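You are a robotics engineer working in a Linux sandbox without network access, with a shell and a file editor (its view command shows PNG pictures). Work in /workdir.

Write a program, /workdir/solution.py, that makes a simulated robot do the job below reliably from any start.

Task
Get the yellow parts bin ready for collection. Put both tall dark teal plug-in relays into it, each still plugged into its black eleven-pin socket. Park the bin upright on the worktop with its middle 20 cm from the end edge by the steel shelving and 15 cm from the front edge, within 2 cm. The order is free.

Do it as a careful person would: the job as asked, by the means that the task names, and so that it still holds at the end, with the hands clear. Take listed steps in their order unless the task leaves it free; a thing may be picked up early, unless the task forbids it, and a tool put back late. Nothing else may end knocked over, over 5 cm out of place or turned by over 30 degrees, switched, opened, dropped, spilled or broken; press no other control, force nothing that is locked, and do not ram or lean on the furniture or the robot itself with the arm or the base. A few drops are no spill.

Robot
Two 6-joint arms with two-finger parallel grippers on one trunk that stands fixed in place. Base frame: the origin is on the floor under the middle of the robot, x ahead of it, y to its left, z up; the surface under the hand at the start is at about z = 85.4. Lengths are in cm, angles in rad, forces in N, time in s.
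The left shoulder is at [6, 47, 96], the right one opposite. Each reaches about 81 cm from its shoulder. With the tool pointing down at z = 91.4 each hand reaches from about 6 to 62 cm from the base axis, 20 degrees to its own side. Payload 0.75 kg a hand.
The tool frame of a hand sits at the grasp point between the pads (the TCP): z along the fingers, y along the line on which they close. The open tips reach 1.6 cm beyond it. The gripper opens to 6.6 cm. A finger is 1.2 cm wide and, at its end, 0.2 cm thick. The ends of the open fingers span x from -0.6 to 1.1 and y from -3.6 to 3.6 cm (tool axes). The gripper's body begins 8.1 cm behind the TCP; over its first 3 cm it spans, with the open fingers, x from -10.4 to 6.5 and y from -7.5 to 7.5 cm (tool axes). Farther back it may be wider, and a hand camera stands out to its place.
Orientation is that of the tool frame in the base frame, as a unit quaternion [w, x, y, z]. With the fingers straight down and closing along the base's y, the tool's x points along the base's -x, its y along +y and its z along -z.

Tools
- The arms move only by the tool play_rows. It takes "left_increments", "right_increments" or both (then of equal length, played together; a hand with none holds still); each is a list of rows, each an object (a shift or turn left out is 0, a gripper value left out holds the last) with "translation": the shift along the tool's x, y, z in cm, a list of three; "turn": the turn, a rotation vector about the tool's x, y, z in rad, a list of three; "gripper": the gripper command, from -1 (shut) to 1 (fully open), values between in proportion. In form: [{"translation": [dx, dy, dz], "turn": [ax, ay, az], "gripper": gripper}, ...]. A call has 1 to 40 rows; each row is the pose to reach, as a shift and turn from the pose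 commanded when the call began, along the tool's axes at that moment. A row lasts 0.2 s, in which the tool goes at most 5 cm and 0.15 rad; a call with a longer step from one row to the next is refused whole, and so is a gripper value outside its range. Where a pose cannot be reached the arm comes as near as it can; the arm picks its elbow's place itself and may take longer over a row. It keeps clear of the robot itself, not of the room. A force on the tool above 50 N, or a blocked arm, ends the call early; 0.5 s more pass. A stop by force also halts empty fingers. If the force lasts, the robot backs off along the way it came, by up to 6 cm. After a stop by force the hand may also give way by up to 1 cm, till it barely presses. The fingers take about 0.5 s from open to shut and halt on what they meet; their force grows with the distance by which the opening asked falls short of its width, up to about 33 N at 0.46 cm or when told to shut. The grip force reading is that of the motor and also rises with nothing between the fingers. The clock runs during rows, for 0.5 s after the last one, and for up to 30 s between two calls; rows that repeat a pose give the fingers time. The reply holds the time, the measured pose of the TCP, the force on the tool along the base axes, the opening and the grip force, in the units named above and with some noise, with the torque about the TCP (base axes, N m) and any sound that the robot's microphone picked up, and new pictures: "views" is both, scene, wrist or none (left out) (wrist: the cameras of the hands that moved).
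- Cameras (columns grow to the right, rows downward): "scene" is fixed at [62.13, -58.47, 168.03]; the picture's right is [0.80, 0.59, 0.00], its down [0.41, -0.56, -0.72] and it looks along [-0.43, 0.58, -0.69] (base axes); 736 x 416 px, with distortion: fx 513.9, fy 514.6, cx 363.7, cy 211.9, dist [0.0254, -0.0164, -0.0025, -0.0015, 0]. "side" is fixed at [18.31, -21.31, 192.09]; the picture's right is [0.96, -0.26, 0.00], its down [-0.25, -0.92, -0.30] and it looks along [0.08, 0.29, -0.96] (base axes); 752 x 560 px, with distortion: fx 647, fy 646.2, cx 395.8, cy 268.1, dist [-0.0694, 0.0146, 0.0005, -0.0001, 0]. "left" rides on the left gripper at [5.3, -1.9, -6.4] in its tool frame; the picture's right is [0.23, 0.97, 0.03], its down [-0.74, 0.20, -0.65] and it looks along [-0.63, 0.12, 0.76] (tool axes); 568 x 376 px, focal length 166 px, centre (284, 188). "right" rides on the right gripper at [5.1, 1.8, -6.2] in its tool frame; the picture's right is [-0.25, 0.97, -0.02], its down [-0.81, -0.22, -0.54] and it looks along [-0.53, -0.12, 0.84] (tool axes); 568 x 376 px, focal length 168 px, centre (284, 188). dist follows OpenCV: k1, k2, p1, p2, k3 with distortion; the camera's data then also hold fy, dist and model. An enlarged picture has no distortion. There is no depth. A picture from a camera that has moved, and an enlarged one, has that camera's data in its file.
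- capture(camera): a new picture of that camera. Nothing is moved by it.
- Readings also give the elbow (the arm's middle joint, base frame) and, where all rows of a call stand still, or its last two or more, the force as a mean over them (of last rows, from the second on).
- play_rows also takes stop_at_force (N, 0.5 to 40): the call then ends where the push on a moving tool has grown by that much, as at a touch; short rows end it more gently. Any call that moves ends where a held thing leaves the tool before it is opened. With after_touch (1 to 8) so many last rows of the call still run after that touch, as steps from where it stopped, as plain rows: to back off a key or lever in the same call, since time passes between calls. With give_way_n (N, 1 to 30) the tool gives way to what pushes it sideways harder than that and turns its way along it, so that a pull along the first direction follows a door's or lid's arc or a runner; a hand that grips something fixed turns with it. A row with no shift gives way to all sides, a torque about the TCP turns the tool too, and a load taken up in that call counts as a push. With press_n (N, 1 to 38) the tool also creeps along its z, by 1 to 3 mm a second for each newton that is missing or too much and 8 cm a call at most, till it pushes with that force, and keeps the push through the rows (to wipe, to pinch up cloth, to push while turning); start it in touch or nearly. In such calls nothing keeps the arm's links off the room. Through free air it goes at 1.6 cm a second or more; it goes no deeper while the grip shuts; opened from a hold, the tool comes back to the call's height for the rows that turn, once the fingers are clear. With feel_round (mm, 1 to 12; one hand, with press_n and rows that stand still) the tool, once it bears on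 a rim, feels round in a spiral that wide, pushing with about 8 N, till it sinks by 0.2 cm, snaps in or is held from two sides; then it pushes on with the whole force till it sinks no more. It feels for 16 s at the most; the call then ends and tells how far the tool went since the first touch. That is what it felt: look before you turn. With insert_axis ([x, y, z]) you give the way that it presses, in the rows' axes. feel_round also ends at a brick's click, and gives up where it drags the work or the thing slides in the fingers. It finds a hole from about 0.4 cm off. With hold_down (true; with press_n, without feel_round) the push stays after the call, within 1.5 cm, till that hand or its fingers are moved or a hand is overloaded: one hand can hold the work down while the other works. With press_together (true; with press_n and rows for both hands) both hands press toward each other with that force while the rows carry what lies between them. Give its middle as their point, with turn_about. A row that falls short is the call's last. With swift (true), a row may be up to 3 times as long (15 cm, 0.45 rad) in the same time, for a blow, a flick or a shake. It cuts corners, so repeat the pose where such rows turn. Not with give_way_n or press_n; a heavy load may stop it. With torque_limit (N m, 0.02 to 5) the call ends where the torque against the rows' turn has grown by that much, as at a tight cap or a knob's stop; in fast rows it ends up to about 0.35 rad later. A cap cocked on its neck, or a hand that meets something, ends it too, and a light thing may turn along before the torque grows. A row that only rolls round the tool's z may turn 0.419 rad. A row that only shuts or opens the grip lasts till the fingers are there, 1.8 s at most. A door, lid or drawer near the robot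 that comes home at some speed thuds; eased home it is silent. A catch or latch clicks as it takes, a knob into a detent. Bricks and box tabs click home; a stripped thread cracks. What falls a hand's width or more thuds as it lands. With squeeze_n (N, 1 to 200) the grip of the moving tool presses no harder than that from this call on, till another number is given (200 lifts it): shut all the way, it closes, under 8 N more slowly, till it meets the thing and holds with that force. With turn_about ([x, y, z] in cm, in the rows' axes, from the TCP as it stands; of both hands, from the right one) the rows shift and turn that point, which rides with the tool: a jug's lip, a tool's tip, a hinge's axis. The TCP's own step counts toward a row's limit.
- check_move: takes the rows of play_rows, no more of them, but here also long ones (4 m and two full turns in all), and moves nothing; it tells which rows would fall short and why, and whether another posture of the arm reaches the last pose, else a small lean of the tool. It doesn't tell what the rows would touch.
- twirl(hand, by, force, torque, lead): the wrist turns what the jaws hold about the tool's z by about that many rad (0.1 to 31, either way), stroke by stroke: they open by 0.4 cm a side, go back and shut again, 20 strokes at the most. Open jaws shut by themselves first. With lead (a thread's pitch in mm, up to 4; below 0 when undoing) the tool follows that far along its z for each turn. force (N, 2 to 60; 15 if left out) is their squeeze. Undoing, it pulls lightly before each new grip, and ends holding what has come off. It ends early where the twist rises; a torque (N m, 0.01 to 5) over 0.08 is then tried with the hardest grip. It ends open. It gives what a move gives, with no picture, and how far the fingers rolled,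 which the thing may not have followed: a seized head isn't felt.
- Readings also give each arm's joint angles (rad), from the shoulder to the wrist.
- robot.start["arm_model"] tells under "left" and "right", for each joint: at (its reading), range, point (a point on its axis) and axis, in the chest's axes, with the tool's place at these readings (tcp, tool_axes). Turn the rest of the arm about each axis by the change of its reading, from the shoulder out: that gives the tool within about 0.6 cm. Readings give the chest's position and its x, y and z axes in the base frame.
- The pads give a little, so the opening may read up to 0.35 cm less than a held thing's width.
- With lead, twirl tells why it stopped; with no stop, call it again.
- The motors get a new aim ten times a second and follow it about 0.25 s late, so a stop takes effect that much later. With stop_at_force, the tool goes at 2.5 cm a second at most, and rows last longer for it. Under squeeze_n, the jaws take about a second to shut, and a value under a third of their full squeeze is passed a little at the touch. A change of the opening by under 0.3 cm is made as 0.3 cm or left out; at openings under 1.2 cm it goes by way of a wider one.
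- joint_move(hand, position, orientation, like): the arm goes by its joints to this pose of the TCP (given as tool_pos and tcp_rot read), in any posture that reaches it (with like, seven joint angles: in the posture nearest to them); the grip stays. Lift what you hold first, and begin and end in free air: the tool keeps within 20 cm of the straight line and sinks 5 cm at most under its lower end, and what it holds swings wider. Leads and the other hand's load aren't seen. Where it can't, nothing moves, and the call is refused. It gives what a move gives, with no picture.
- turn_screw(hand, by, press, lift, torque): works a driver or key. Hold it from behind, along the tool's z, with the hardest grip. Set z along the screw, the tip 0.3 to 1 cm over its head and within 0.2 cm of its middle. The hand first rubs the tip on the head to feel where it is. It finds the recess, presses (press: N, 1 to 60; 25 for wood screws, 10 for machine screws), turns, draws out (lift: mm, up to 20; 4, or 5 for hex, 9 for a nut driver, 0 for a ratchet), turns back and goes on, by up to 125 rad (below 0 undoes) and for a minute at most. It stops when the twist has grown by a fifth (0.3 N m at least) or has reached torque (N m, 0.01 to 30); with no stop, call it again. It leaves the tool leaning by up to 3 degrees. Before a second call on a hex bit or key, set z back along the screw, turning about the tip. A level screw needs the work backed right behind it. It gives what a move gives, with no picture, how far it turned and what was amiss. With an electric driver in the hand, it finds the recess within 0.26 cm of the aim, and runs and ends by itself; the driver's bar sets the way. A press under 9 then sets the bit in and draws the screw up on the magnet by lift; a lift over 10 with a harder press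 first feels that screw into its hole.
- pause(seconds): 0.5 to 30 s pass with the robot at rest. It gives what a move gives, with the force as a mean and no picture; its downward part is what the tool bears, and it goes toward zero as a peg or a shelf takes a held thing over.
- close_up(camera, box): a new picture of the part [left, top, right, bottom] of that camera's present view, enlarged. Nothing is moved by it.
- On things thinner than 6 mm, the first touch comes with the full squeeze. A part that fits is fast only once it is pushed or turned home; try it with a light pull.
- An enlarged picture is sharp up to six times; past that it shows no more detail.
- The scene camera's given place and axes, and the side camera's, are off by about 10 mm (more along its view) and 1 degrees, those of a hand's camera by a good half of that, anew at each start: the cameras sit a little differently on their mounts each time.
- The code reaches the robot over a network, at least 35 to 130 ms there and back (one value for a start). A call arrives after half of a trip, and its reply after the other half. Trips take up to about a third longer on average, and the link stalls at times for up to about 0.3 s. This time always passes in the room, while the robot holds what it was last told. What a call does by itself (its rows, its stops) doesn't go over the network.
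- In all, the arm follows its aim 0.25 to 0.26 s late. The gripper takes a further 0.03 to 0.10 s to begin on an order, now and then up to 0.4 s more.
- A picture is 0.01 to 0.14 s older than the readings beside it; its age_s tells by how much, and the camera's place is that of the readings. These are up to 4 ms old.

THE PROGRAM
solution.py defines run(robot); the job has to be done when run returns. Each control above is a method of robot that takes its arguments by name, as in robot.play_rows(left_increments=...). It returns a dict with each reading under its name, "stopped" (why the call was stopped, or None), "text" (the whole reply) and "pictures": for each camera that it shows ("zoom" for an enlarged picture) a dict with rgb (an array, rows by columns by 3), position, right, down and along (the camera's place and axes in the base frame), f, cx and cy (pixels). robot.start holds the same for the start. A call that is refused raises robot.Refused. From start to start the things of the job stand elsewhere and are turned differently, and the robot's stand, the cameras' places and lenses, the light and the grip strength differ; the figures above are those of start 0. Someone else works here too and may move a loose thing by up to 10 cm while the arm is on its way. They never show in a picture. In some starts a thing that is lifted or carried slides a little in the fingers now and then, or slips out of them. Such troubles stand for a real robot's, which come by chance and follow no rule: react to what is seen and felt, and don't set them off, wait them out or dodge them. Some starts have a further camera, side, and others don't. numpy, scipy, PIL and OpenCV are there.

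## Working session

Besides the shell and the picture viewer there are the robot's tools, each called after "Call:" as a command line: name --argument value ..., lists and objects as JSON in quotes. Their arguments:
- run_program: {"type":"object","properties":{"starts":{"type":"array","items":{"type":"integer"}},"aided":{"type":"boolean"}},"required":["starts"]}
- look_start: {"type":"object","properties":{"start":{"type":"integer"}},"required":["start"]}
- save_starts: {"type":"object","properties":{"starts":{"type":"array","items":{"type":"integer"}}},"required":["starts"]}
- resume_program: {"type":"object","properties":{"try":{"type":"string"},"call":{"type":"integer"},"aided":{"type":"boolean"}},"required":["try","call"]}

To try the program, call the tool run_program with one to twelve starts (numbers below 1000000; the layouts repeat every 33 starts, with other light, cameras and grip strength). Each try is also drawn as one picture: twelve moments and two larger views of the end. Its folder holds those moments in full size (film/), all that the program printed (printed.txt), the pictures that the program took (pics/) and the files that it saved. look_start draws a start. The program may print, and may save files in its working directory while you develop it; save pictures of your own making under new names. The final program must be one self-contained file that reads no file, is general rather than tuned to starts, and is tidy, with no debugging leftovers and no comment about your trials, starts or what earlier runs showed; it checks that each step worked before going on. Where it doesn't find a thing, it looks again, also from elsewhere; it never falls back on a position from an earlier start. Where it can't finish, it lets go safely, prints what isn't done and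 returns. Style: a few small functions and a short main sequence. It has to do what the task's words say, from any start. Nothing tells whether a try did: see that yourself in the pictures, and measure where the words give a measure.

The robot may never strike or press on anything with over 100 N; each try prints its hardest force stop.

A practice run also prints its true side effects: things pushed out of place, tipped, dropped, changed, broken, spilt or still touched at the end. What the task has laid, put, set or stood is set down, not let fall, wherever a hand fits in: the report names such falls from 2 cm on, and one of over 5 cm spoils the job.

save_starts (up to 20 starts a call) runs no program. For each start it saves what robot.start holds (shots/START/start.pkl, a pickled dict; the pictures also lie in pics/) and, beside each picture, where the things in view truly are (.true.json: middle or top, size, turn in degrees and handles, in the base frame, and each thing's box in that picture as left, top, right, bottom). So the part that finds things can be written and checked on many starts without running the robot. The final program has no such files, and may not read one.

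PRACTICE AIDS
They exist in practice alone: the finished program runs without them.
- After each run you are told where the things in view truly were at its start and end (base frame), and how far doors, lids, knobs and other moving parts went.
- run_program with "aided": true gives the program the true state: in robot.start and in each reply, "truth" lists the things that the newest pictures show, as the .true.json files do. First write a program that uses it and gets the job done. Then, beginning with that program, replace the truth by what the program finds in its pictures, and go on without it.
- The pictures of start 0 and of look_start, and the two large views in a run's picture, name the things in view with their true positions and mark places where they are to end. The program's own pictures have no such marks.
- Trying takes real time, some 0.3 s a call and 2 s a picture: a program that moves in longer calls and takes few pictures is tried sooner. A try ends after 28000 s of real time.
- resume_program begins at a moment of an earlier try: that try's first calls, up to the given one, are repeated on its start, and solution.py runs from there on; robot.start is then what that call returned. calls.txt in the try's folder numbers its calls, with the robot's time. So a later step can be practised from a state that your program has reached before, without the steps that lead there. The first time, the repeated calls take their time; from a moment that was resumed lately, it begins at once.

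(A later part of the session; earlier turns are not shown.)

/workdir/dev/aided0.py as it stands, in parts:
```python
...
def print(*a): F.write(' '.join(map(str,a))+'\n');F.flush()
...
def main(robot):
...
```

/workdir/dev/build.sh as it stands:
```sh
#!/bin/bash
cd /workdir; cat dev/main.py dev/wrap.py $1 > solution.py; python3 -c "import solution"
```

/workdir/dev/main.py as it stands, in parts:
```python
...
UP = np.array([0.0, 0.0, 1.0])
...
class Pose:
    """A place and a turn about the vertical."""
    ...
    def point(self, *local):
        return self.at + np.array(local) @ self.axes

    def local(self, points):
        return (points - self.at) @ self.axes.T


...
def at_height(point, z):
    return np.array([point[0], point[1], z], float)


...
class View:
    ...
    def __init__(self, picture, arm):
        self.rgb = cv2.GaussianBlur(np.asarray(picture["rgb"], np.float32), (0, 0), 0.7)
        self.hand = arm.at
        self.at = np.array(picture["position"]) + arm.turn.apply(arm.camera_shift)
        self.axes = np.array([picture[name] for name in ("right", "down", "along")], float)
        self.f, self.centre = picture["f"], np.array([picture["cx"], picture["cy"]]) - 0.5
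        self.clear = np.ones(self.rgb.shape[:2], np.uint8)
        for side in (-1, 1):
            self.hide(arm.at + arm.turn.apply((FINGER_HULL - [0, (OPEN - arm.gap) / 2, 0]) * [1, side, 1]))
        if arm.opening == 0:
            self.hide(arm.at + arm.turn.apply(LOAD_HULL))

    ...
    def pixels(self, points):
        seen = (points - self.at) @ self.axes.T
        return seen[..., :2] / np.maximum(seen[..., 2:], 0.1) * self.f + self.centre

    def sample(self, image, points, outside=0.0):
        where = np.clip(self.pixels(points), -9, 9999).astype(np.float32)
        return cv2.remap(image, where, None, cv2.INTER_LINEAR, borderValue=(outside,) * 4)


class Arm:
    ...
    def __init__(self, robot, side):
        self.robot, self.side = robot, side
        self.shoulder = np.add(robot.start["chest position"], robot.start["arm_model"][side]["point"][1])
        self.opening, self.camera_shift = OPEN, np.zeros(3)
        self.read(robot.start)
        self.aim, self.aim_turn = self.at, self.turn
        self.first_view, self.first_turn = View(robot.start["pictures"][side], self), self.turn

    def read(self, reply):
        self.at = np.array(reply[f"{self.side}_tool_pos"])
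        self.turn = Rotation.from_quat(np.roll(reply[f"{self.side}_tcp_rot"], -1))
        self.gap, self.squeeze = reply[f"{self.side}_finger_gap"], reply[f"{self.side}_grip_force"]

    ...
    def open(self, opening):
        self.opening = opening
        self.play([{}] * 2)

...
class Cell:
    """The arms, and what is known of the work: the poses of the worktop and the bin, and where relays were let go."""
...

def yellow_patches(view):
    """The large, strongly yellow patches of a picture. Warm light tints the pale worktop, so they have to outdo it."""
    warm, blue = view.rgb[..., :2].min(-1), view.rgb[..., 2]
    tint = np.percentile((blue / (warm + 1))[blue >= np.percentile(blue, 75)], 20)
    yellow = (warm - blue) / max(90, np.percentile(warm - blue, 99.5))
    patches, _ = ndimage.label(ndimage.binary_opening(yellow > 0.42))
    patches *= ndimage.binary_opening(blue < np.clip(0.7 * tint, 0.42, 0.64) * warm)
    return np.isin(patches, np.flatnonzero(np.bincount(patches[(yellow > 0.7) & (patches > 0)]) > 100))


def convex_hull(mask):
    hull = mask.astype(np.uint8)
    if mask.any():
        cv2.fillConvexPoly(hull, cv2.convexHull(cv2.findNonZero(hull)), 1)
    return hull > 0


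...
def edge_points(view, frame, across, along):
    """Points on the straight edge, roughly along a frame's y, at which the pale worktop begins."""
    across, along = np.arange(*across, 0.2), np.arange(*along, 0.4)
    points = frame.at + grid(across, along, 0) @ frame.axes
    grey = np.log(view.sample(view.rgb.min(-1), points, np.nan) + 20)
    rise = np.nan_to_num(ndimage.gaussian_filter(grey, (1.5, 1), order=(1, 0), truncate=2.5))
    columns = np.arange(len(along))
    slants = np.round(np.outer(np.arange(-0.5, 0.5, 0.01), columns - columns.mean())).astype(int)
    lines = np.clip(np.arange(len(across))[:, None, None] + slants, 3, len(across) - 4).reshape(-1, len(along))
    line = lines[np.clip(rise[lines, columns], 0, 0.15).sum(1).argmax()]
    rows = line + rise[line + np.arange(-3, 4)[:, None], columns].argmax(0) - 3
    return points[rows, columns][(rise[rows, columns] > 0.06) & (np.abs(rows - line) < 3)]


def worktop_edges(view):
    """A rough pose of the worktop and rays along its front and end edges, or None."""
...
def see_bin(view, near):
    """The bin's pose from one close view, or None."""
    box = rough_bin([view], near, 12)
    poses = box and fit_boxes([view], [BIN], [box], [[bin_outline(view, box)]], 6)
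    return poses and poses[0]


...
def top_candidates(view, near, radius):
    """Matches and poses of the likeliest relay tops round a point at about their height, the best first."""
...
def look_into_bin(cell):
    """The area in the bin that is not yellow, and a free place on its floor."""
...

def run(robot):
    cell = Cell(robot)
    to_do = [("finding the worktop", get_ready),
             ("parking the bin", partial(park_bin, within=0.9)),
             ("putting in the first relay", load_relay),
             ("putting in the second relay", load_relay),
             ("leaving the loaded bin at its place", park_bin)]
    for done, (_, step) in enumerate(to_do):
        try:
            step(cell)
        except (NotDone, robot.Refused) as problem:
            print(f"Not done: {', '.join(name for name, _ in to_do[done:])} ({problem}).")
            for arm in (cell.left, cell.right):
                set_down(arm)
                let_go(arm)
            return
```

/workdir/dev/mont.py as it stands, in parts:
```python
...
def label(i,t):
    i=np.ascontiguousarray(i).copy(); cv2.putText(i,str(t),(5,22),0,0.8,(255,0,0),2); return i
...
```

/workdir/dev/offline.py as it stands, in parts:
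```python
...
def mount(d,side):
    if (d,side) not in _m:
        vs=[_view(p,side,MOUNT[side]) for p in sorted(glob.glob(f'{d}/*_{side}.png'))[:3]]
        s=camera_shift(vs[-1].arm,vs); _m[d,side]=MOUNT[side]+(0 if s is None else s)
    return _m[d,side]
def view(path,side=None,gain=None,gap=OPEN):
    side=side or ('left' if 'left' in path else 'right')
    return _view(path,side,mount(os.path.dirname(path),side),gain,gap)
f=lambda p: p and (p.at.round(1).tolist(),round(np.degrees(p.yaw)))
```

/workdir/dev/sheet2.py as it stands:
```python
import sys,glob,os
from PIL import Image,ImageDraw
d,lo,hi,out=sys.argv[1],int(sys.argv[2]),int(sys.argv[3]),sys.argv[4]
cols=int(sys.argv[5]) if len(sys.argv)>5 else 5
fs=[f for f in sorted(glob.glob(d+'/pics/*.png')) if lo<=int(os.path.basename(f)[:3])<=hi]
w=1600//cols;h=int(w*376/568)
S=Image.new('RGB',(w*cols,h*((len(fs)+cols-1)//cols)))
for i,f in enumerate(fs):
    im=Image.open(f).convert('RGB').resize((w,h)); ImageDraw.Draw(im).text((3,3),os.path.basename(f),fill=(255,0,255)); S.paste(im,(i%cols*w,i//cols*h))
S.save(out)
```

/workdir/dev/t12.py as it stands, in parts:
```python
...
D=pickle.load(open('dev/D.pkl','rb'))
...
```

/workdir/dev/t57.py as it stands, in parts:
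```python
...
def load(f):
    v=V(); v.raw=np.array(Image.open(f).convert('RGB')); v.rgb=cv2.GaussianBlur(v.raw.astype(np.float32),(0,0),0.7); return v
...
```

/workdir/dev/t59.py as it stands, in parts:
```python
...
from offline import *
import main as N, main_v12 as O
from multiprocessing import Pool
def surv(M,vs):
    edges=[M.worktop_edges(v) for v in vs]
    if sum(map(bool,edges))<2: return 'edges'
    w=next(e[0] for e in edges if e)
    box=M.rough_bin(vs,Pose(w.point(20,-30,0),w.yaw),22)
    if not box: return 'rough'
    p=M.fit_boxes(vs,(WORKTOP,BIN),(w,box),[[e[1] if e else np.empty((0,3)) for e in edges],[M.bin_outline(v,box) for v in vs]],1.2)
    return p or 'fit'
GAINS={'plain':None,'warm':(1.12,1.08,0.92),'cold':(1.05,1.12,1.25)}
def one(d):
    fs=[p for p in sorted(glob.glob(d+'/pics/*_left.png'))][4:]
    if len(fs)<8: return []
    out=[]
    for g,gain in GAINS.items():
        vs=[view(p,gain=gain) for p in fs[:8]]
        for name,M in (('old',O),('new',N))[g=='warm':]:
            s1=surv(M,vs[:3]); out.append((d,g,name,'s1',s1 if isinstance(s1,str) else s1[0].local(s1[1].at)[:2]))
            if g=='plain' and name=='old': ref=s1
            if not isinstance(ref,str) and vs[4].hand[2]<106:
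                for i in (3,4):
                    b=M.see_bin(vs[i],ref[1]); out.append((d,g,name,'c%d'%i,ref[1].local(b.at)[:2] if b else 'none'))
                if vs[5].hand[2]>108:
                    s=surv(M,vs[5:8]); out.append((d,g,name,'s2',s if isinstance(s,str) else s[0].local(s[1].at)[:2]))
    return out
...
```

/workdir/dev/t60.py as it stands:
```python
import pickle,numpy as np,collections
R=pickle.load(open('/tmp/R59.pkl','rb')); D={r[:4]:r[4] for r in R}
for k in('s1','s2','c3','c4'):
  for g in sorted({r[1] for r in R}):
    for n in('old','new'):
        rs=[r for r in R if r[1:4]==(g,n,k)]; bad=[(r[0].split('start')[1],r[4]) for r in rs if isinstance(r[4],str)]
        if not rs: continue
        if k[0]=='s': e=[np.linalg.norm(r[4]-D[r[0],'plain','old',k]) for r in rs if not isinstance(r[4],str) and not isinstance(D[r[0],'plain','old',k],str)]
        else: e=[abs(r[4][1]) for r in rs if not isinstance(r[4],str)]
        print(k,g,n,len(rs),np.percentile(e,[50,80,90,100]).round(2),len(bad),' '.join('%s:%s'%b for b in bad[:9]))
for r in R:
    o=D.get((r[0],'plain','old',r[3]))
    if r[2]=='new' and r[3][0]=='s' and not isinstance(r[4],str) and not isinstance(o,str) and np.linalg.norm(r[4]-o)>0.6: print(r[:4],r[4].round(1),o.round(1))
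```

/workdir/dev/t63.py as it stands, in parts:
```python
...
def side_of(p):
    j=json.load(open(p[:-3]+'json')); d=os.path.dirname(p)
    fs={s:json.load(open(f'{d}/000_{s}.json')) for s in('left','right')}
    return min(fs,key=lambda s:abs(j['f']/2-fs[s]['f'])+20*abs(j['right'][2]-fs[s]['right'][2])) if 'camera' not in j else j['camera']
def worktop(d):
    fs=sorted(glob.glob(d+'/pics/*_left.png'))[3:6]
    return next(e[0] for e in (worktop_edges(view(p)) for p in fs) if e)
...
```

```bash
cd /workdir && cat > dev/mkresume2.py <<'E'
# usage: mkresume2.py try_dir 'python body'  -> solution.py for a resume test
import sys,pickle,textwrap; sys.path.insert(0,'dev')
from t59 import *
import offline
d='runs/'+sys.argv[1]; S=pickle.load(open('shots/%s/start.pkl'%d.split('start')[1],'rb'))
def plain(x):
    if isinstance(x,dict): return {k:plain(v) for k,v in x.items() if k not in('rgb','truth','text')}
    if isinstance(x,np.ndarray): return x.tolist()
    if isinstance(x,(list,tuple)): return [plain(v) for v in x]
    return x.item() if isinstance(x,np.generic) else x
sh={}
for s in('left','right'):
    R=Rotation.from_quat(np.roll(S[s+'_tcp_rot'],-1)); sh[s]=(offline.mount(d+'/pics',s)-R.inv().apply(np.subtract(S['pictures'][s]['position'],S[s+'_tool_pos']))).round(2).tolist()
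P=surv(N,[view(p) for p in sorted(glob.glob(d+'/pics/*_left.png'))[-3:]]); P=[[*p.at.tolist(),p.yaw] for p in P]; print(sh,np.round(P,2))
open('solution.py','w').write(open('dev/main.py').read()+f'''

def run(robot):
    robot.start = {plain(S)!r}
    for p in robot.start["pictures"].values(): p["rgb"] = np.zeros({S['pictures']['left']['rgb'].shape}, np.uint8)
    cell = Cell(robot)
    now = robot.pause(seconds=0.5)
    for a in (cell.left, cell.right):
        a.read(now); a.aim, a.aim_turn = a.at, a.turn; a.camera_shift = np.array({sh!r}[a.side])
    cell.worktop, cell.bin = [Pose(p[:3], p[3]) for p in {P!r}]
    global lying_candidate, pinch
    lc, pi = lying_candidate, pinch
    def lying_candidate(*a):
        m, r = lc(*a); print("lying", round(m, 2), r.at.round(1), round(np.degrees(r.yaw)), "from", a[0].hand.round(1)); return m, r
    def pinch(arm, *a):
        r = pi(arm, *a); print("pinch", r, a[0].round(1), arm.at, arm.gap); return r
'''+textwrap.indent(sys.argv[2],'    ')+'\n')
E
sleep 20; python3 dev/mkresume2.py 026_start19812 'cell.let_go_at = [np.array([32.5, -28, 97.0])]
for _ in range(3):
    if hand_over(cell, find_relay(cell)): break'
```

```text
{'left': [0.03, 0.09, -0.28], 'right': [0.17, 0.48, -0.08]} [[2.114e+01 4.180e+01 8.501e+01 6.000e-02]
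 [3.748e+01 2.269e+01 8.501e+01 6.000e-02]]
```

Call:
resume_program --try "026_start19812" --call 215

```text
start 19812: the program ran to its end; ended at 419 s after 45 calls; force stops 0; side effects: none; picture: runs/028_start19812/film.png
truly, at the start (base frame, cm): eleven-pin relay socket middle [32.2, -23.1, 86.7], turned -87.0 degrees; parts bin middle [48.3, 0.1, 91.8], turned -87.0 degrees; eleven-pin relay socket middle [32.4, -27.3, 86.7], turned -87.0 degrees; sorting worktop top [55.1, -31.8, 85.5], turned -87.0 degrees; relay test button middle [32.2, -23.6, 93.8], slid to -0.0 (shut 0.0, open 0.2); relay test button middle [32.4, -27.8, 93.8], slid to -0.0 (shut 0.0, open 0.2); teal plug-in relay middle [32.2, -23.1, 90.1], turned -87.0 degrees; teal plug-in relay middle [32.4, -27.3, 90.1], turned -87.0 degrees; eight-pin relay socket middle [31.4, -18.2, 86.7], turned -83.0 degrees; relay armature middle [39.4, -20.6, 87.1], slid to -0.0 (shut 0.0, open 0.2); miniature relay middle [40.8, -13.4, 86.6], turned -93.0 degrees; miniature relay middle [40.6, -16.7, 86.6], turned -87.0 degrees; eight-pin relay middle [42.1, -20.4, 87.3], turned -87.0 degrees; relay armature middle [40.2, -24.2, 87.1], slid to -0.0 (shut 0.0, open 0.2); eleven-pin relay middle [42.9, -24.0, 87.3], turned -85.0 degrees; overload relay middle [32.6, -34.6, 88.8], turned -86.0 degrees
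truly, at the end (base frame, cm): eleven-pin relay socket middle [44.8, 31.1, 87.8], turned -178.0 degrees; parts bin middle [36.3, 30.8, 91.8], turned -88.0 degrees; eleven-pin relay socket middle [37.4, -4.7, 88.8], turned 4.0 degrees; sorting worktop top [55.1, -31.8, 85.5], turned -87.0 degrees; teal plug-in relay middle [37.1, -1.5, 88.0], turned 4.0 degrees; relay test button middle [37.3, 2.2, 87.2], slid to -0.0 (shut 0.0, open 0.2); miniature relay middle [40.8, -13.4, 86.6], turned -93.0 degrees; miniature relay middle [40.6, -16.7, 86.6], turned -87.0 degrees; eight-pin relay socket middle [31.4, -18.2, 86.7], turned -83.0 degrees; relay armature middle [39.4, -20.6, 87.1], slid to -0.0 (shut 0.0, open 0.2); eight-pin relay middle [42.1, -20.4, 87.3], turned -87.0 degrees; circuit-board relay middle [47.7, -17.0, 86.9], turned -87.0 degrees; circuit-board relay middle [49.0, -17.1, 86.9], turned -86.0 degrees; relay armature middle [40.2, -24.2, 87.1], slid to -0.0 (shut 0.0, open 0.2); eleven-pin relay middle [42.9, -24.0, 87.3], turned -85.0 degrees; circuit-board relay middle [51.9, -17.6, 86.9], turned -87.0 degrees
truly, parts that move: relay test button slides from 0 (shut) to 2 (open) mm: -0 at the start, -0 to -0 on the way, -0 at the end; relay armature slides from 0 (shut) to 2 (open) mm: -0 at the start, -0 to -0 on the way, -0 at the end; 0.1-30 s delay dial turns from -135 (shut) to 135 (open) degrees: 0 at the start, 0 to 0 on the way, 0 at the end; timer release catch turns from 0 (shut) to 16 (open) degrees: -0 at the start, -0 to -0 on the way, -0 at the end; 10-180 s delay dial turns from -135 (shut) to 135 (open) degrees: -0 at the start, -0 to -0 on the way, -0 at the end; right screw box flap turns from 0 (shut) to 112 (open) degrees: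 112 at the start, 112 to 112 on the way, 112 at the end; left screw box flap turns from 0 (shut) to 104 (open) degrees: 104 at the start, 104 to 104 on the way, 104 at the end; contactor test plunger slides from 0 (shut) to 4 (open) mm: -0 at the start, -0 to -0 on the way, -0 at the end
lying 0.47 [ 36.5 -31.2  88.8] -5 from [ 37.6 -32.2 110.3]
lying 0.31 [ 40.5 -33.4  88.3] 35 from [ 32.9 -24.3 110.4]
lying 0.5 [ 36.3 -30.6  89.2] -5 from [ 37.  -31.1 101.8]
lying 0.47 [ 36.5 -30.   89.2] 0 from [ 36.9 -30.6  95.5]
pinch False [ 36.5 -30.   89.2] [ 36.86 -29.38  90.4 ] 6.48
lying 0.49 [ 36.5 -30.6  89.2] -5 from [ 36.6 -29.9 101.9]
lying 0.46 [ 37.3 -29.8  88.3] 0 from [ 36.8 -30.5  95.4]
lying 0.47 [ 36.5 -29.8  89.2] 0 from [ 37.3 -30.2  94.2]
lying 0.46 [ 37.5 -29.8  88.3] -5 from [ 36.9 -29.9  94.4]
lying 0.47 [ 37.3 -29.8  88.3] -5 from [ 37.4 -29.9  94.2]
pinch True [ 37.3 -29.8  88.3] [ 37.34 -29.77  88.23] 3.21
```

```bash
cd /workdir && cp dev/main.py solution.py && python3 dev/sheet2.py runs/026_start19808 50 500 /tmp/a.png 14 && python3 dev/sheet2.py runs/026_start19815 50 500 /tmp/b.png 14 && python3 dev/sheet2.py runs/026_start19813 14 500 /tmp/c.png 14 && python3 -c "
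from PIL import Image; import numpy as np
Image.fromarray(np.vstack([np.pad(np.array(Image.open('/tmp/%s.png'%k)),((0,8),(0,0),(0,0)),constant_values=255) for k in 'abc'])).save('/tmp/a.png')"
```

```text
(no output)
```

View /tmp/a.png

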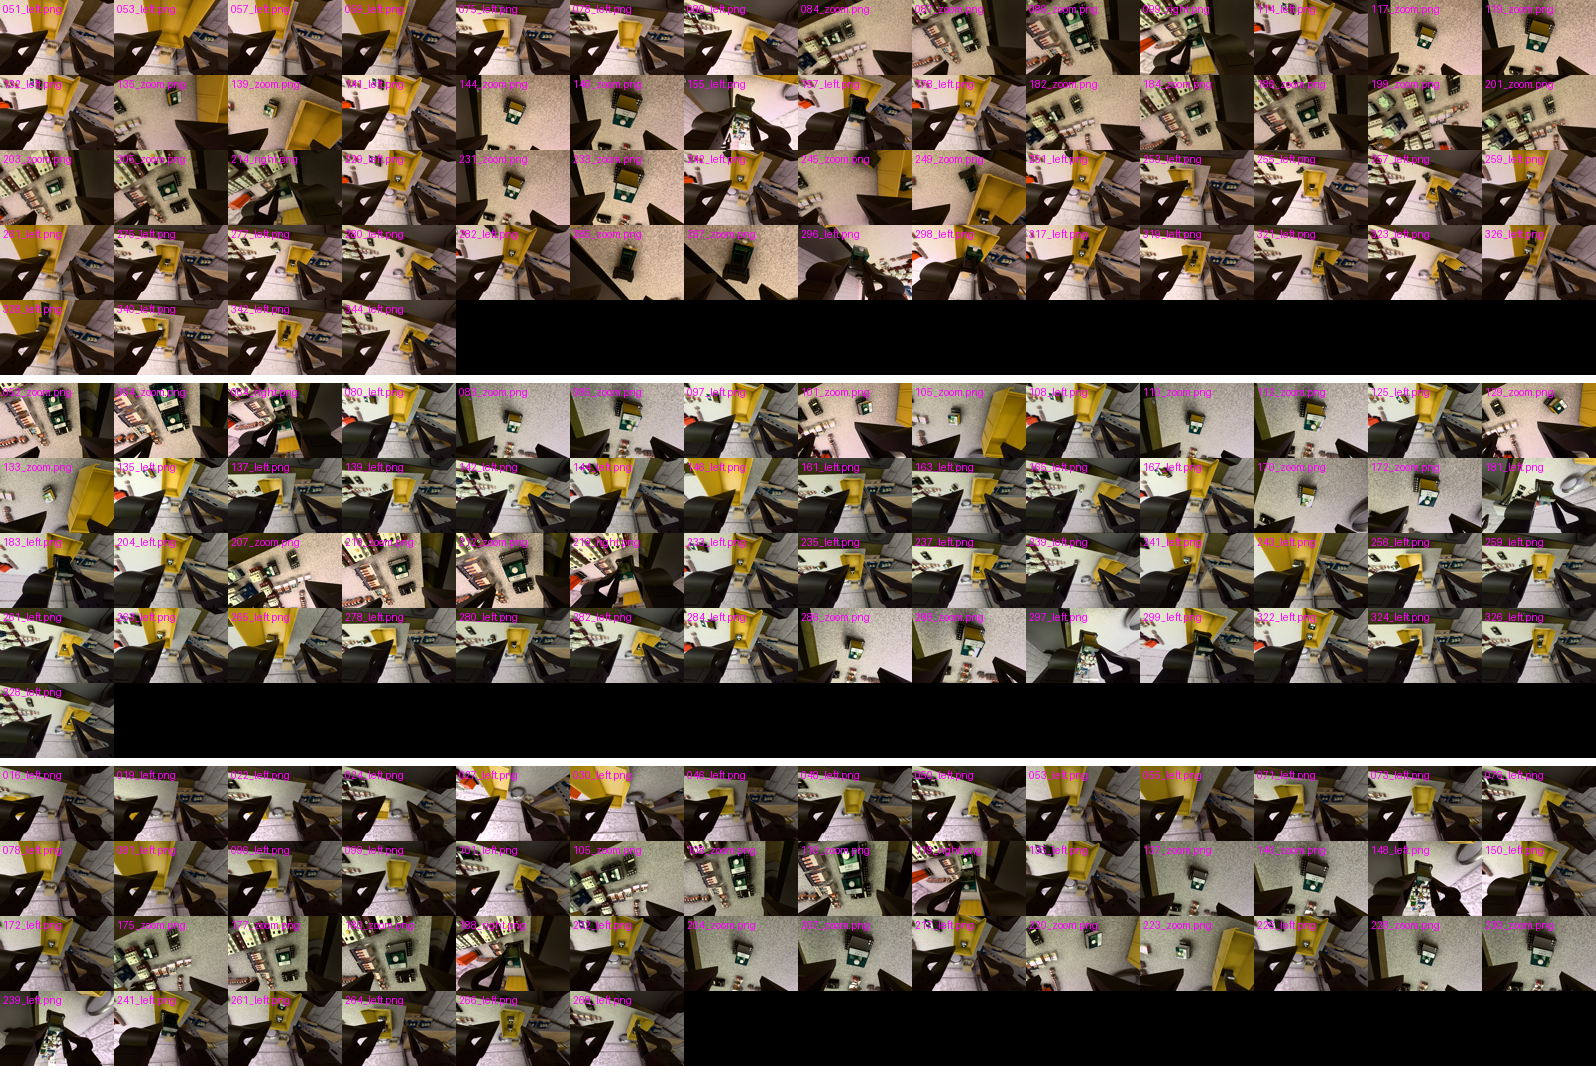

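```bash
cd /workdir && awk 'length>120' dev/main.py; cp dev/main.py dev/main_v13.py; cp dev/main.py solution.py; python3 -c "import solution"; wc -l solution.py
```

```text
818 solution.py
```

Call:
run_program --starts '[19817,19812]'

```text
start 19817: the program ran to its end; ended at 251 s after 168 calls; force stops 0; side effects: none; picture: runs/029_start19817/film.png
truly, at the start (base frame, cm): eleven-pin relay socket middle [31.8, -21.8, 86.1], turned -87.0 degrees; parts bin middle [31.3, 8.0, 91.1], turned -87.0 degrees; eleven-pin relay socket middle [31.9, -26.0, 86.1], turned -87.0 degrees; sorting worktop top [54.7, -30.6, 84.9], turned -87.0 degrees; relay test button middle [31.8, -22.3, 93.1], slid to -0.0 (shut 0.0, open 0.2); relay test button middle [32.0, -26.5, 93.1], slid to -0.0 (shut 0.0, open 0.2); teal plug-in relay middle [31.8, -21.8, 89.4], turned -87.0 degrees; teal plug-in relay middle [31.9, -26.0, 89.4], turned -87.0 degrees; eight-pin relay socket middle [31.1, -16.9, 86.1], turned -83.0 degrees; relay armature middle [39.0, -19.3, 86.4], slid to -0.0 (shut 0.0, open 0.2); miniature relay middle [40.2, -15.4, 85.9], turned -87.0 degrees; miniature relay middle [40.4, -12.2, 85.9], turned -93.0 degrees; eight-pin relay middle [41.7, -19.2, 86.6], turned -87.0 degrees; relay armature middle [39.8, -23.0, 86.4], slid to -0.0 (shut 0.0, open 0.2); overload relay middle [32.1, -33.3, 88.2], turned -86.0 degrees; eleven-pin relay middle [42.5, -22.7, 86.6], turned -85.0 degrees
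truly, at the end (base frame, cm): eleven-pin relay socket middle [41.7, 24.6, 86.5], turned 8.0 degrees; parts bin middle [36.9, 23.8, 91.1], turned -86.0 degrees; eleven-pin relay socket middle [32.6, 24.1, 86.5], turned 8.0 degrees; sorting worktop top [54.7, -30.6, 84.9], turned -87.0 degrees; 0.1-30 s delay dial middle [38.8, -42.6, 97.4], turned to 0.0 degrees (shut -135.0, open 135.0); 10-180 s delay dial middle [30.6, -40.9, 90.2], turned to -0.0 degrees (shut -135.0, open 135.0); overload relay middle [32.1, -33.3, 88.2], turned -86.0 degrees; timer release catch middle [36.8, -42.8, 94.0], turned to -0.0 degrees (shut 0.0, open 16.0); pneumatic timer middle [38.8, -42.6, 94.5], turned -82.0 degrees; relay test button middle [33.1, 24.1, 93.5], slid to -0.0 (shut 0.0, open 0.2); pneumatic timer middle [30.6, -40.9, 87.3], turned -92.0 degrees; timer release catch middle [28.5, -40.9, 86.8], turned to -0.0 degrees (shut 0.0, open 16.0); teal plug-in relay middle [32.6, 24.1, 89.8], turned 8.0 degrees; overload relay middle [39.3, -32.2, 88.2], turned -84.0 degrees; relay test button middle [42.2, 24.7, 93.5], slid to -0.0 (shut 0.0, open 0.2); eight-pin relay socket middle [31.1, -16.9, 86.1], turned -83.0 degrees
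truly, parts that move: relay test button slides from 0 (shut) to 2 (open) mm: -0 at the start, -0 to -0 on the way, -0 at the end; relay armature slides from 0 (shut) to 2 (open) mm: -0 at the start, -0 to -0 on the way, -0 at the end; 0.1-30 s delay dial turns from -135 (shut) to 135 (open) degrees: 0 at the start, 0 to 0 on the way, 0 at the end; 10-180 s delay dial turns from -135 (shut) to 135 (open) degrees: -0 at the start, -0 to -0 on the way, -0 at the end; timer release catch turns from 0 (shut) to 16 (open) degrees: -0 at the start, -0 to -0 on the way, -0 at the end; overload stop button slides from 0 (shut) to 2 (open) mm: -0 at the start, -0 to -0 on the way, -0 at the end; timer release catch turns from 0 (shut) to 16 (open) degrees: -0 at the start, -0 to -0 on the way, -0 at the end; timer release catch turns from 0 (shut) to 16 (open) degrees: -0 at the start, -0 to -0 on the way, -0 at the end

start 19812: the program ran to its end; ended at 452 s after 286 calls; force stops 0; side effects: none; picture: runs/029_start19812/film.png
truly, at the start (base frame, cm): eleven-pin relay socket middle [32.2, -23.1, 86.7], turned -87.0 degrees; parts bin middle [48.3, 0.1, 91.8], turned -87.0 degrees; eleven-pin relay socket middle [32.4, -27.3, 86.7], turned -87.0 degrees; sorting worktop top [55.1, -31.8, 85.5], turned -87.0 degrees; relay test button middle [32.2, -23.6, 93.8], slid to -0.0 (shut 0.0, open 0.2); relay test button middle [32.4, -27.8, 93.8], slid to -0.0 (shut 0.0, open 0.2); teal plug-in relay middle [32.2, -23.1, 90.1], turned -87.0 degrees; teal plug-in relay middle [32.4, -27.3, 90.1], turned -87.0 degrees; eight-pin relay socket middle [31.4, -18.2, 86.7], turned -83.0 degrees; relay armature middle [39.4, -20.6, 87.1], slid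 to -0.0 (shut 0.0, open 0.2); miniature relay middle [40.8, -13.4, 86.6], turned -93.0 degrees; miniature relay middle [40.6, -16.7, 86.6], turned -87.0 degrees; eight-pin relay middle [42.1, -20.4, 87.3], turned -87.0 degrees; relay armature middle [40.2, -24.2, 87.1], slid to -0.0 (shut 0.0, open 0.2); eleven-pin relay middle [42.9, -24.0, 87.3], turned -85.0 degrees; overload relay middle [32.6, -34.6, 88.8], turned -86.0 degrees
truly, at the end (base frame, cm): eleven-pin relay socket middle [41.8, 22.3, 87.1], turned 5.0 degrees; parts bin middle [36.7, 22.7, 91.8], turned -87.0 degrees; eleven-pin relay socket middle [29.5, 22.4, 87.8], turned 180.0 degrees; sorting worktop top [55.1, -31.8, 85.5], turned -87.0 degrees; 0.1-30 s delay dial middle [39.3, -43.8, 98.1], turned to 0.0 degrees (shut -135.0, open 135.0); overload relay middle [32.6, -34.6, 88.8], turned -86.0 degrees; timer release catch middle [37.2, -44.1, 94.7], turned to -0.0 degrees (shut 0.0, open 16.0); pneumatic timer middle [39.3, -43.8, 95.2], turned -82.0 degrees; 10-180 s delay dial middle [31.5, -44.7, 90.8], turned to -0.0 degrees (shut -135.0, open 135.0); relay test button middle [42.3, 22.4, 94.2], slid to -0.0 (shut 0.0, open 0.2); overload relay middle [39.8, -33.4, 88.8], turned -84.0 degrees; pneumatic timer middle [31.5, -44.7, 88.0], turned -79.0 degrees; timer release catch middle [29.4, -45.1, 87.4], turned to -0.0 degrees (shut 0.0, open 16.0); eight-pin relay socket middle [31.4, -18.2, 86.7], turned -83.0 degrees; teal plug-in relay middle [32.8, 22.5, 87.7], turned -125.0 degrees; teal plug-in relay middle [41.8, 22.4, 90.5], turned 3.0 degrees
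truly, parts that move: relay test button slides from 0 (shut) to 2 (open) mm: -0 at the start, -0 to -0 on the way, -0 at the end; relay armature slides from 0 (shut) to 2 (open) mm: -0 at the start, -0 to -0 on the way, -0 at the end; 0.1-30 s delay dial turns from -135 (shut) to 135 (open) degrees: 0 at the start, 0 to 0 on the way, 0 at the end; timer release catch turns from 0 (shut) to 16 (open) degrees: -0 at the start, -0 to -0 on the way, -0 at the end; 10-180 s delay dial turns from -135 (shut) to 135 (open) degrees: -0 at the start, -0 to -0 on the way, -0 at the end; overload stop button slides from 0 (shut) to 2 (open) mm: -0 at the start, -0 to -0 on the way, -0 at the end; right screw box flap turns from 0 (shut) to 112 (open) degrees: 112 at the start, 112 to 112 on the way, 112 at the end; left screw box flap turns from 0 (shut) to 104 (open) degrees: 104 at the start, 104 to 104 on the way, 104 at the end
```

```bash
cd /workdir && cat > dev/t68.py <<'E'
import sys,pickle; sys.path.insert(0,'dev')
from offline import *
import main as N
from t63 import side_of,worktop
from multiprocessing import Pool
GAINS={'plain':None,'warm':(1.12,1.08,0.92),'cold':(1.05,1.12,1.25),'dark':(0.72,0.72,0.72),'bright':(1.3,1.3,1.3)}
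class C: pass
def one(d):
    out=[]; fs=sorted(glob.glob(d+'/pics/*_left.png'))[4:]
    ins=[]
    for p in fs:
        v=view(p)
        if v.hand[2]>109 and v.turn.apply(UP)[0]<-0.06 and v.hand[0]>30: ins.append(p)
    W=worktop(d)
    for g,gain in GAINS.items():
        row=[]
        for p in ins:
            v=view(p,gain=gain); c=C(); c.bin=see_bin(v,Pose([v.hand[0]-1,v.hand[1],85.2],W.yaw))
            if not c.bin: row.append(-1); continue
            N.view_into_bin=lambda cell:v
            row.append(round(N.look_into_bin(c)[0]))
        tops=[]
        for p in sorted(glob.glob(d+'/pics/*_zoom.png'))[:5:2]:
            v=view(p,side_of(p),gain=gain); tops.append(round(top_candidates(v,at_height(v.hand,93.3),15)[0][0],2))
        out.append((d,g,row,tops))
    return out
if __name__=='__main__':
    cv2.setNumThreads(1)
    ds=[d for d in sorted(glob.glob('runs/02[3456]*'))]
    with Pool(2) as P: R=sum(P.map(one,ds,1),[])
    pickle.dump(R,open('/tmp/R68.pkl','wb')); D={r[:2]:r for r in R}
    for g in GAINS:
        rs=[r for r in R if r[1]==g]; inc=np.concatenate([np.diff(r[2]) for r in rs if len(r[2])>1]); ref=np.concatenate([np.diff(D[r[0],'plain'][2]) for r in rs if len(r[2])>1])
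        t=np.concatenate([r[3] for r in rs])
        print(g,'none',sum(r[2].count(-1) for r in rs),'added',np.percentile(inc[ref>8],[0,5,50]),'same',np.percentile(inc[ref<=8],[0,50,95,100]),'tops',np.percentile(t,[0,2,5,10,50]).round(2))
E
time OMP_NUM_THREADS=1 timeout 570 python3 dev/t68.py
```

```text
plain none 0 added [13.  16.4 22. ] same [-2.  0.  1.  1.] tops [0.68 0.71 0.75 0.86 0.96]
warm none 0 added [12.  14.4 21. ] same [-2.  0.  1.  1.] tops [0.71 0.74 0.78 0.87 0.96]
cold none 0 added [14. 17. 22.] same [-1.  0.  1.  1.] tops [0.63 0.69 0.74 0.84 0.96]
dark none 5 added [ 0. 16. 22.] same [-30.   0.   1.   1.] tops [0.69 0.7  0.76 0.86 0.96]
bright none 0 added [12. 17. 21.] same [-1.  0.  1.  1.] tops [0.64 0.73 0.76 0.86 0.96]
real	4m35.691s
user	7m59.984s
sys	0m42.584s
```

```bash
cd /workdir && python3 - <<'E'
import pickle,sys,glob; sys.path.insert(0,'dev')
from offline import *
R=pickle.load(open('/tmp/R68.pkl','rb'))
for r in R:
    if -1 in r[2]:
        vs=[view(p) for p in sorted(glob.glob(r[0]+'/pics/*_left.png'))[-4:]]
        print(r[:3],[round(np.percentile(v.rgb[...,:2].min(-1)-v.rgb[...,2],99.5)) for v in vs])
s=open('dev/main.py').read()
old=s[s.index('def yellow_patches'):s.index('def convex_hull')]
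new='''def yellow_patches(view):
    """The large, strongly yellow patches of a picture. Warm light tints the pale worktop, so they have to outdo it."""
    warm, blue = view.rgb[..., :2].min(-1), view.rgb[..., 2]
    pale, yellow = blue / (warm + 1), (warm - blue) / max(60, np.percentile(warm - blue, 99.5))
    tint = np.clip(np.percentile(pale[blue >= np.percentile(blue, 75)], 20), 0.6, 0.9)
    patches, _ = ndimage.label(ndimage.binary_opening(yellow > 0.42))
    patches *= ndimage.binary_opening(pale < 0.7 * tint)
    strong = (yellow > 0.7) & (pale < 0.5 * tint) & (patches > 0)
    return np.isin(patches, np.flatnonzero(np.bincount(patches[strong]) > 100))


'''
open('dev/main.py','w').write(s.replace(old,new))
t=open('dev/t59.py').read()
t=t.replace("main_v12 as O","main_v13 as O").replace("'cold':(1.05,1.12,1.25)}","'cold':(1.05,1.12,1.25),'dark':(.7,.7,.7)}").replace("[g=='warm':]","[g in('warm','cold'):]")
open('dev/t59.py','w').write(t)
E
time OMP_NUM_THREADS=1 timeout 570 python3 dev/t59.py; python3 dev/t60.py | sed 's/341:edges 361:edges 1577:edges 9913:edges 16500:edges//'
```

```text
('runs/023_start13204', 'dark', [0, 29, -1, 51]) [84, 79, 90, 91]
('runs/023_start13219', 'dark', [-1, -1, -1, -1]) [70, 72, 71, 66]
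s1 cold new 72 [0.09 0.15 0.2  0.72] 1 19813:rough
s1 dark old 72 [0.03 0.11 0.27 3.68] 3 13219:rough 19817:fit 19817:fit
s1 dark new 72 [0.02 0.04 0.06 3.68] 2 19817:fit 19817:fit
s1 plain old 72 [0. 0. 0. 0.] 2 19817:fit 19817:fit
s1 plain new 72 [0.01 0.01 0.02 0.3 ] 3 19813:rough 19817:fit 19817:fit
s1 warm new 72 [0.07 0.1  0.15 0.27] 3 19813:rough 19817:fit 19817:fit
s2 cold new 65 [0.09 0.16 0.19 0.75] 6  19812:edges
s2 dark old 65 [0.03 0.12 0.17 0.22] 7 341:edges 361:edges 1577:edges 9913:edges 13219:rough 16500:edges 19812:edges
s2 dark new 65 [0.02 0.04 0.06 0.13] 6  19812:edges
s2 plain old 65 [0. 0. 0. 0.] 6  19812:edges
s2 plain new 65 [0.   0.01 0.02 0.05] 6  19812:edges
s2 warm new 65 [0.07 0.13 0.16 0.34] 6  19812:edges
c3 cold new 67 [0.37 0.7  0.87 1.58] 0 
c3 dark old 67 [0.39 0.73 0.84 1.62] 0 
c3 dark new 67 [0.4  0.74 0.83 1.62] 0 
c3 plain old 67 [0.4  0.74 0.84 1.62] 0 
c3 plain new 67 [0.4  0.74 0.83 1.62] 0 
c3 warm new 67 [0.43 0.81 0.94 1.65] 0 
c4 cold new 67 [0.27 0.52 1.74 8.23] 1 9903:none
c4 dark old 67 [0.27 0.57 1.72 8.22] 1 9903:none
c4 dark new 67 [0.28 0.57 1.74 8.21] 1 9903:none
c4 plain old 67 [0.28 0.57 1.73 8.21] 1 9903:none
c4 plain new 67 [0.28 0.57 1.74 8.22] 1 9903:none
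c4 warm new 67 [0.27 0.58 1.72 8.21] 1 9903:none
('runs/019_start5099', 'dark', 'new', 's1') [  8.9 -36.1] [ 12.5 -36.1]
('runs/024_start16505', 'cold', 'new', 's1') [ 27.3 -45.9] [ 28.  -45.9]
('runs/024_start16505', 'cold', 'new', 's2') [ 27.2 -46.1] [ 27.9 -45.7]
real	6m47.718s
user	13m4.487s
sys	0m12.369s
```

```bash
cd /workdir && cat > dev/t69.py <<'E'
import sys; sys.path.insert(0,'dev')
from t59 import *
rows=[]
for d in ('runs/029_start19817','runs/019_start5099'):
    fs=sorted(glob.glob(d+'/pics/*_left.png'))[3:7]; vs=[view(p) for p in fs]; ims=[]
    for v in vs:
        e=worktop_edges(v); im=v.raw.copy(); print(d,f(e and e[0]))
        if e:
            for q in v.pixels(v.at+e[1]): cv2.circle(im,tuple(int(t) for t in q),2,(255,0,0),-1)
        ims.append(cv2.resize(im,(400,265),interpolation=cv2.INTER_AREA))
    rows.append(np.hstack(ims))
Image.fromarray(np.vstack(rows)).save('/tmp/a.png')
E
python3 dev/t69.py
```

```text
runs/029_start19817 ([21.8, 43.7, 85.2], 3)
runs/029_start19817 ([19.4, 45.2, 85.2], 0)
runs/029_start19817 ([21.7, 43.9, 85.2], 3)
runs/029_start19817 ([20.6, 42.7, 85.2], 4)
runs/019_start5099 ([22.2, 44.7, 85.2], 4)
runs/019_start5099 ([19.8, 45.8, 85.2], 1)
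runs/019_start5099 ([20.4, 45.4, 85.2], 0)
runs/019_start5099 ([21.5, 44.8, 85.2], 0)
```

View /tmp/a.png

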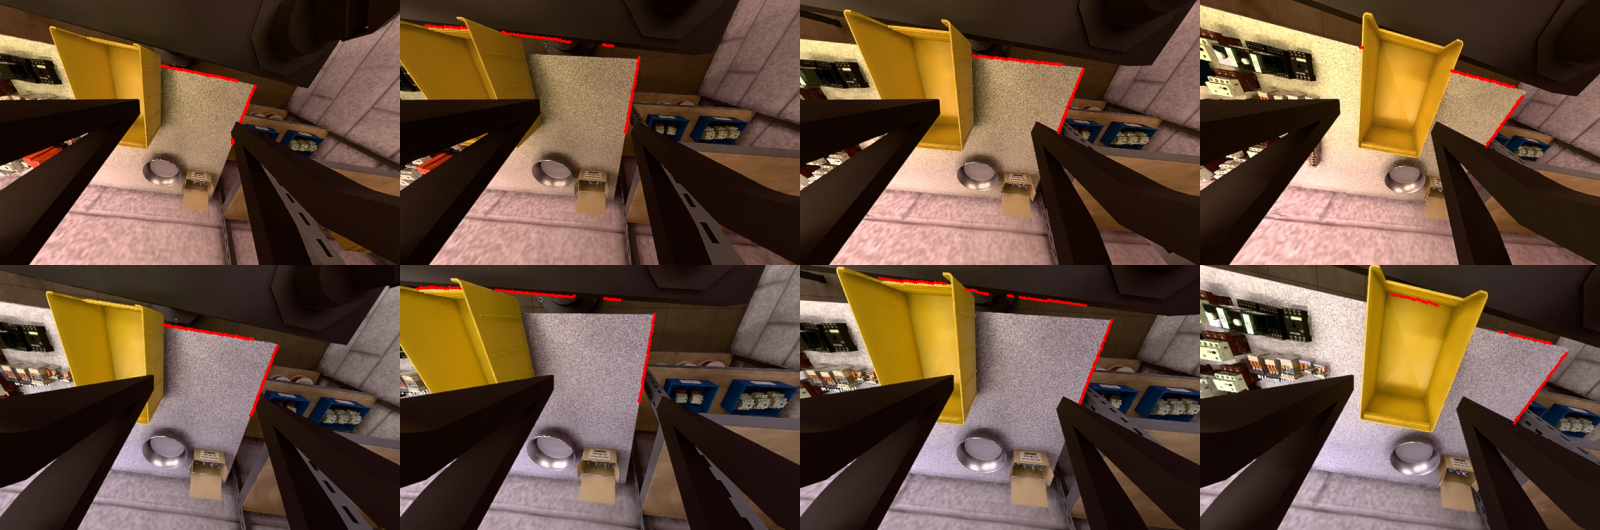

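```bash
cd /workdir && python3 - <<'E'
s=open('dev/main.py').read()
old='''    grey = np.log(view.sample(view.rgb.min(-1), points, np.nan) + 20)
    rise = np.nan_to_num(ndimage.gaussian_filter(grey, (1.5, 1), order=(1, 0), truncate=2.5))
'''
new='''    grey = view.sample(view.rgb.min(-1), points, np.nan)
    rise = np.nan_to_num(ndimage.gaussian_filter(np.log(grey + 20), (1.5, 1), order=(1, 0), truncate=2.5))
    rise *= np.roll(grey, -5, axis=0) > 0.4 * np.percentile(view.rgb.min(-1), 75)
'''
assert old in s
open('dev/main.py','w').write(s.replace(old,new))
for k in (3,5): open(f'/tmp/m{k}.py','w').write(s.replace(old,new.replace('0.4 *',f'0.{k} *')))
E
cat > dev/t70.py <<'E'
import sys,pickle; sys.path.insert(0,'dev'); sys.path.insert(0,'/tmp')
from offline import *
import main as N, main_v13 as O, m3, m5
from multiprocessing import Pool
def one(d):
    vs=[view(p) for p in sorted(glob.glob(d+'/pics/*_left.png'))[3:]]
    if len(vs)<8: return []
    x0=O.worktop_edges(vs[0]); 
    if not x0: return []
    vs=[v for v in vs if v.hand[2]>109.5 and abs(v.turn.apply(UP)[0])<0.06 and x0[0].local(v.hand)[0]<6]
    E=[[M.worktop_edges(v) for v in vs] for M in (O,m3,N,m5)]; P=[[e[0].point(0,-20,0)[:2] if e else [np.nan]*2 for e in es] for es in E]
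    ref=np.nanmedian(np.concatenate(P),0)
    return [(v.path,*[np.linalg.norm(p[i]-ref) for p in P],*[len(es[i][1]) if es[i] else 0 for es in E]) for i,v in enumerate(vs)]
if __name__=='__main__':
    cv2.setNumThreads(1)
    ds=[d for d in sorted(glob.glob('runs/0[12]*')) if d>'runs/014' and d[5:8] not in('021','022','028')]
    with Pool(2) as P: R=sum(P.map(one,ds,1),[])
    A=np.array([r[1:] for r in R])
    for k,n in enumerate(('old','.3','.4','.5')): print(n,len(A),'none',np.isnan(A[:,k]).sum(),'>1.5',(A[:,k]>1.5).sum(),'>2.5',(A[:,k]>2.5).sum(),np.nanpercentile(A[:,k],[50,90,99]).round(2),'pts',np.percentile(A[:,4+k],[2,10,50]))
    for r in R:
        if abs(np.nan_to_num(r[1],nan=9)-np.nan_to_num(r[3],nan=9))>0.7: print(r[0][5:],np.round(r[1:5],1))
E
OMP_NUM_THREADS=1 timeout 570 python3 dev/t70.py | head -40
```

```text
multiprocessing.pool.RemoteTraceback: 
"""
Traceback (most recent call last):
  File "/workdir/dev/t70.py", line 6, in one
    vs=[view(p) for p in sorted(glob.glob(d+'/pics/*_left.png'))[3:]]
        ~~~~^^^
  File "/workdir/dev/offline.py", line 23, in view
    return _view(path,side,mount(os.path.dirname(path),side),gain,gap)
                           ~~~~~^^^^^^^^^^^^^^^^^^^^^^^^^^^^
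  File "/workdir/dev/offline.py", line 18, in mount
    vs=[_view(p,side,MOUNT[side]) for p in sorted(glob.glob(f'{d}/*_{side}.png'))[:3]]
        ~~~~~^^^^^^^^^^^^^^^^^^^^
  File "/workdir/dev/offline.py", line 9, in _view
    d=os.path.dirname(path); j0=json.load(open(f'{d}/000_{side}.json')); R0=downward(0)
                                          ~~~~^^^^^^^^^^^^^^^^^^^^^^^^
FileNotFoundError: [Errno 2] No such file or directory: 'runs/017_start230/pics/000_left.json'
"""

The above exception was the direct cause of the following exception:

Traceback (most recent call last):
  File "/workdir/dev/t70.py", line 17, in <module>
    with Pool(2) as P: R=sum(P.map(one,ds,1),[])
                             ~~~~~^^^^^^^^^^
FileNotFoundError: [Errno 2] No such file or directory: 'runs/017_start230/pics/000_left.json'
```

```bash
cd /workdir && sed -i "s/not in('021','022','028')/not in('021','022','028') and os.path.exists(d+'\/pics\/000_left.json')/" dev/t70.py && OMP_NUM_THREADS=1 timeout 570 python3 dev/t70.py 2>&1 | head -36
```

```text
old 1077 none 55 >1.5 246 >2.5 164 [ 0.56  5.21 20.19] pts [  0. 124. 155.]
.3 1077 none 150 >1.5 137 >2.5 72 [ 0.44  1.86 21.02] pts [  0.   0. 154.]
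.4 1077 none 184 >1.5 106 >2.5 45 [ 0.42  1.59 21.23] pts [  0.   0. 154.]
.5 1077 none 205 >1.5 88 >2.5 30 [ 0.41  1.5  20.66] pts [  0.   0. 153.]
014_start102/pics/047_left.png [3.2 8.4 nan nan]
014_start102/pics/194_left.png [ 3. nan nan nan]
014_start104/pics/052_left.png [12.   0.4  0.4  0.4]
014_start104/pics/077_left.png [12.8  0.4  0.4  0.4]
014_start104/pics/223_left.png [12.8  0.4  0.4  0.4]
014_start105/pics/054_left.png [ 3. nan nan nan]
014_start105/pics/079_left.png [3.1 nan nan nan]
014_start105/pics/228_left.png [3.8 nan nan nan]
014_start107/pics/191_left.png [15.6 15.6  nan  nan]
014_start107/pics/263_left.png [13.7  nan  nan  nan]
014_start107/pics/330_left.png [1.1 1.1 nan nan]
015_start201/pics/046_left.png [3.8 4.2 nan nan]
015_start201/pics/196_left.png [5.  5.2 nan nan]
015_start206/pics/217_left.png [0.6 0.6 nan nan]
015_start210/pics/050_left.png [3.9 3.9 nan nan]
015_start210/pics/089_left.png [2.7 nan nan nan]
015_start210/pics/253_left.png [3.3 nan nan nan]
015_start212/pics/053_left.png [ 2. nan nan nan]
015_start214/pics/046_left.png [ 2. nan nan nan]
015_start214/pics/074_left.png [2.3 nan nan nan]
015_start214/pics/099_left.png [2.4 nan nan nan]
015_start214/pics/243_left.png [3.6 nan nan nan]
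015_start214/pics/266_left.png [3.4 nan nan nan]
015_start214/pics/333_left.png [ 4. nan nan nan]
015_start215/pics/046_left.png [14. nan nan nan]
015_start219/pics/272_left.png [0.2 2.2 nan nan]
015_start223/pics/047_left.png [13.2  0.3  0.3  0.3]
015_start223/pics/199_left.png [20. nan nan nan]
015_start227/pics/051_left.png [12. nan nan nan]
015_start227/pics/216_left.png [5.8 nan nan nan]
018_start332/pics/024_left.png [nan 0.6 0.6 0.6]
018_start332/pics/213_left.png [8.2 nan nan nan]
```

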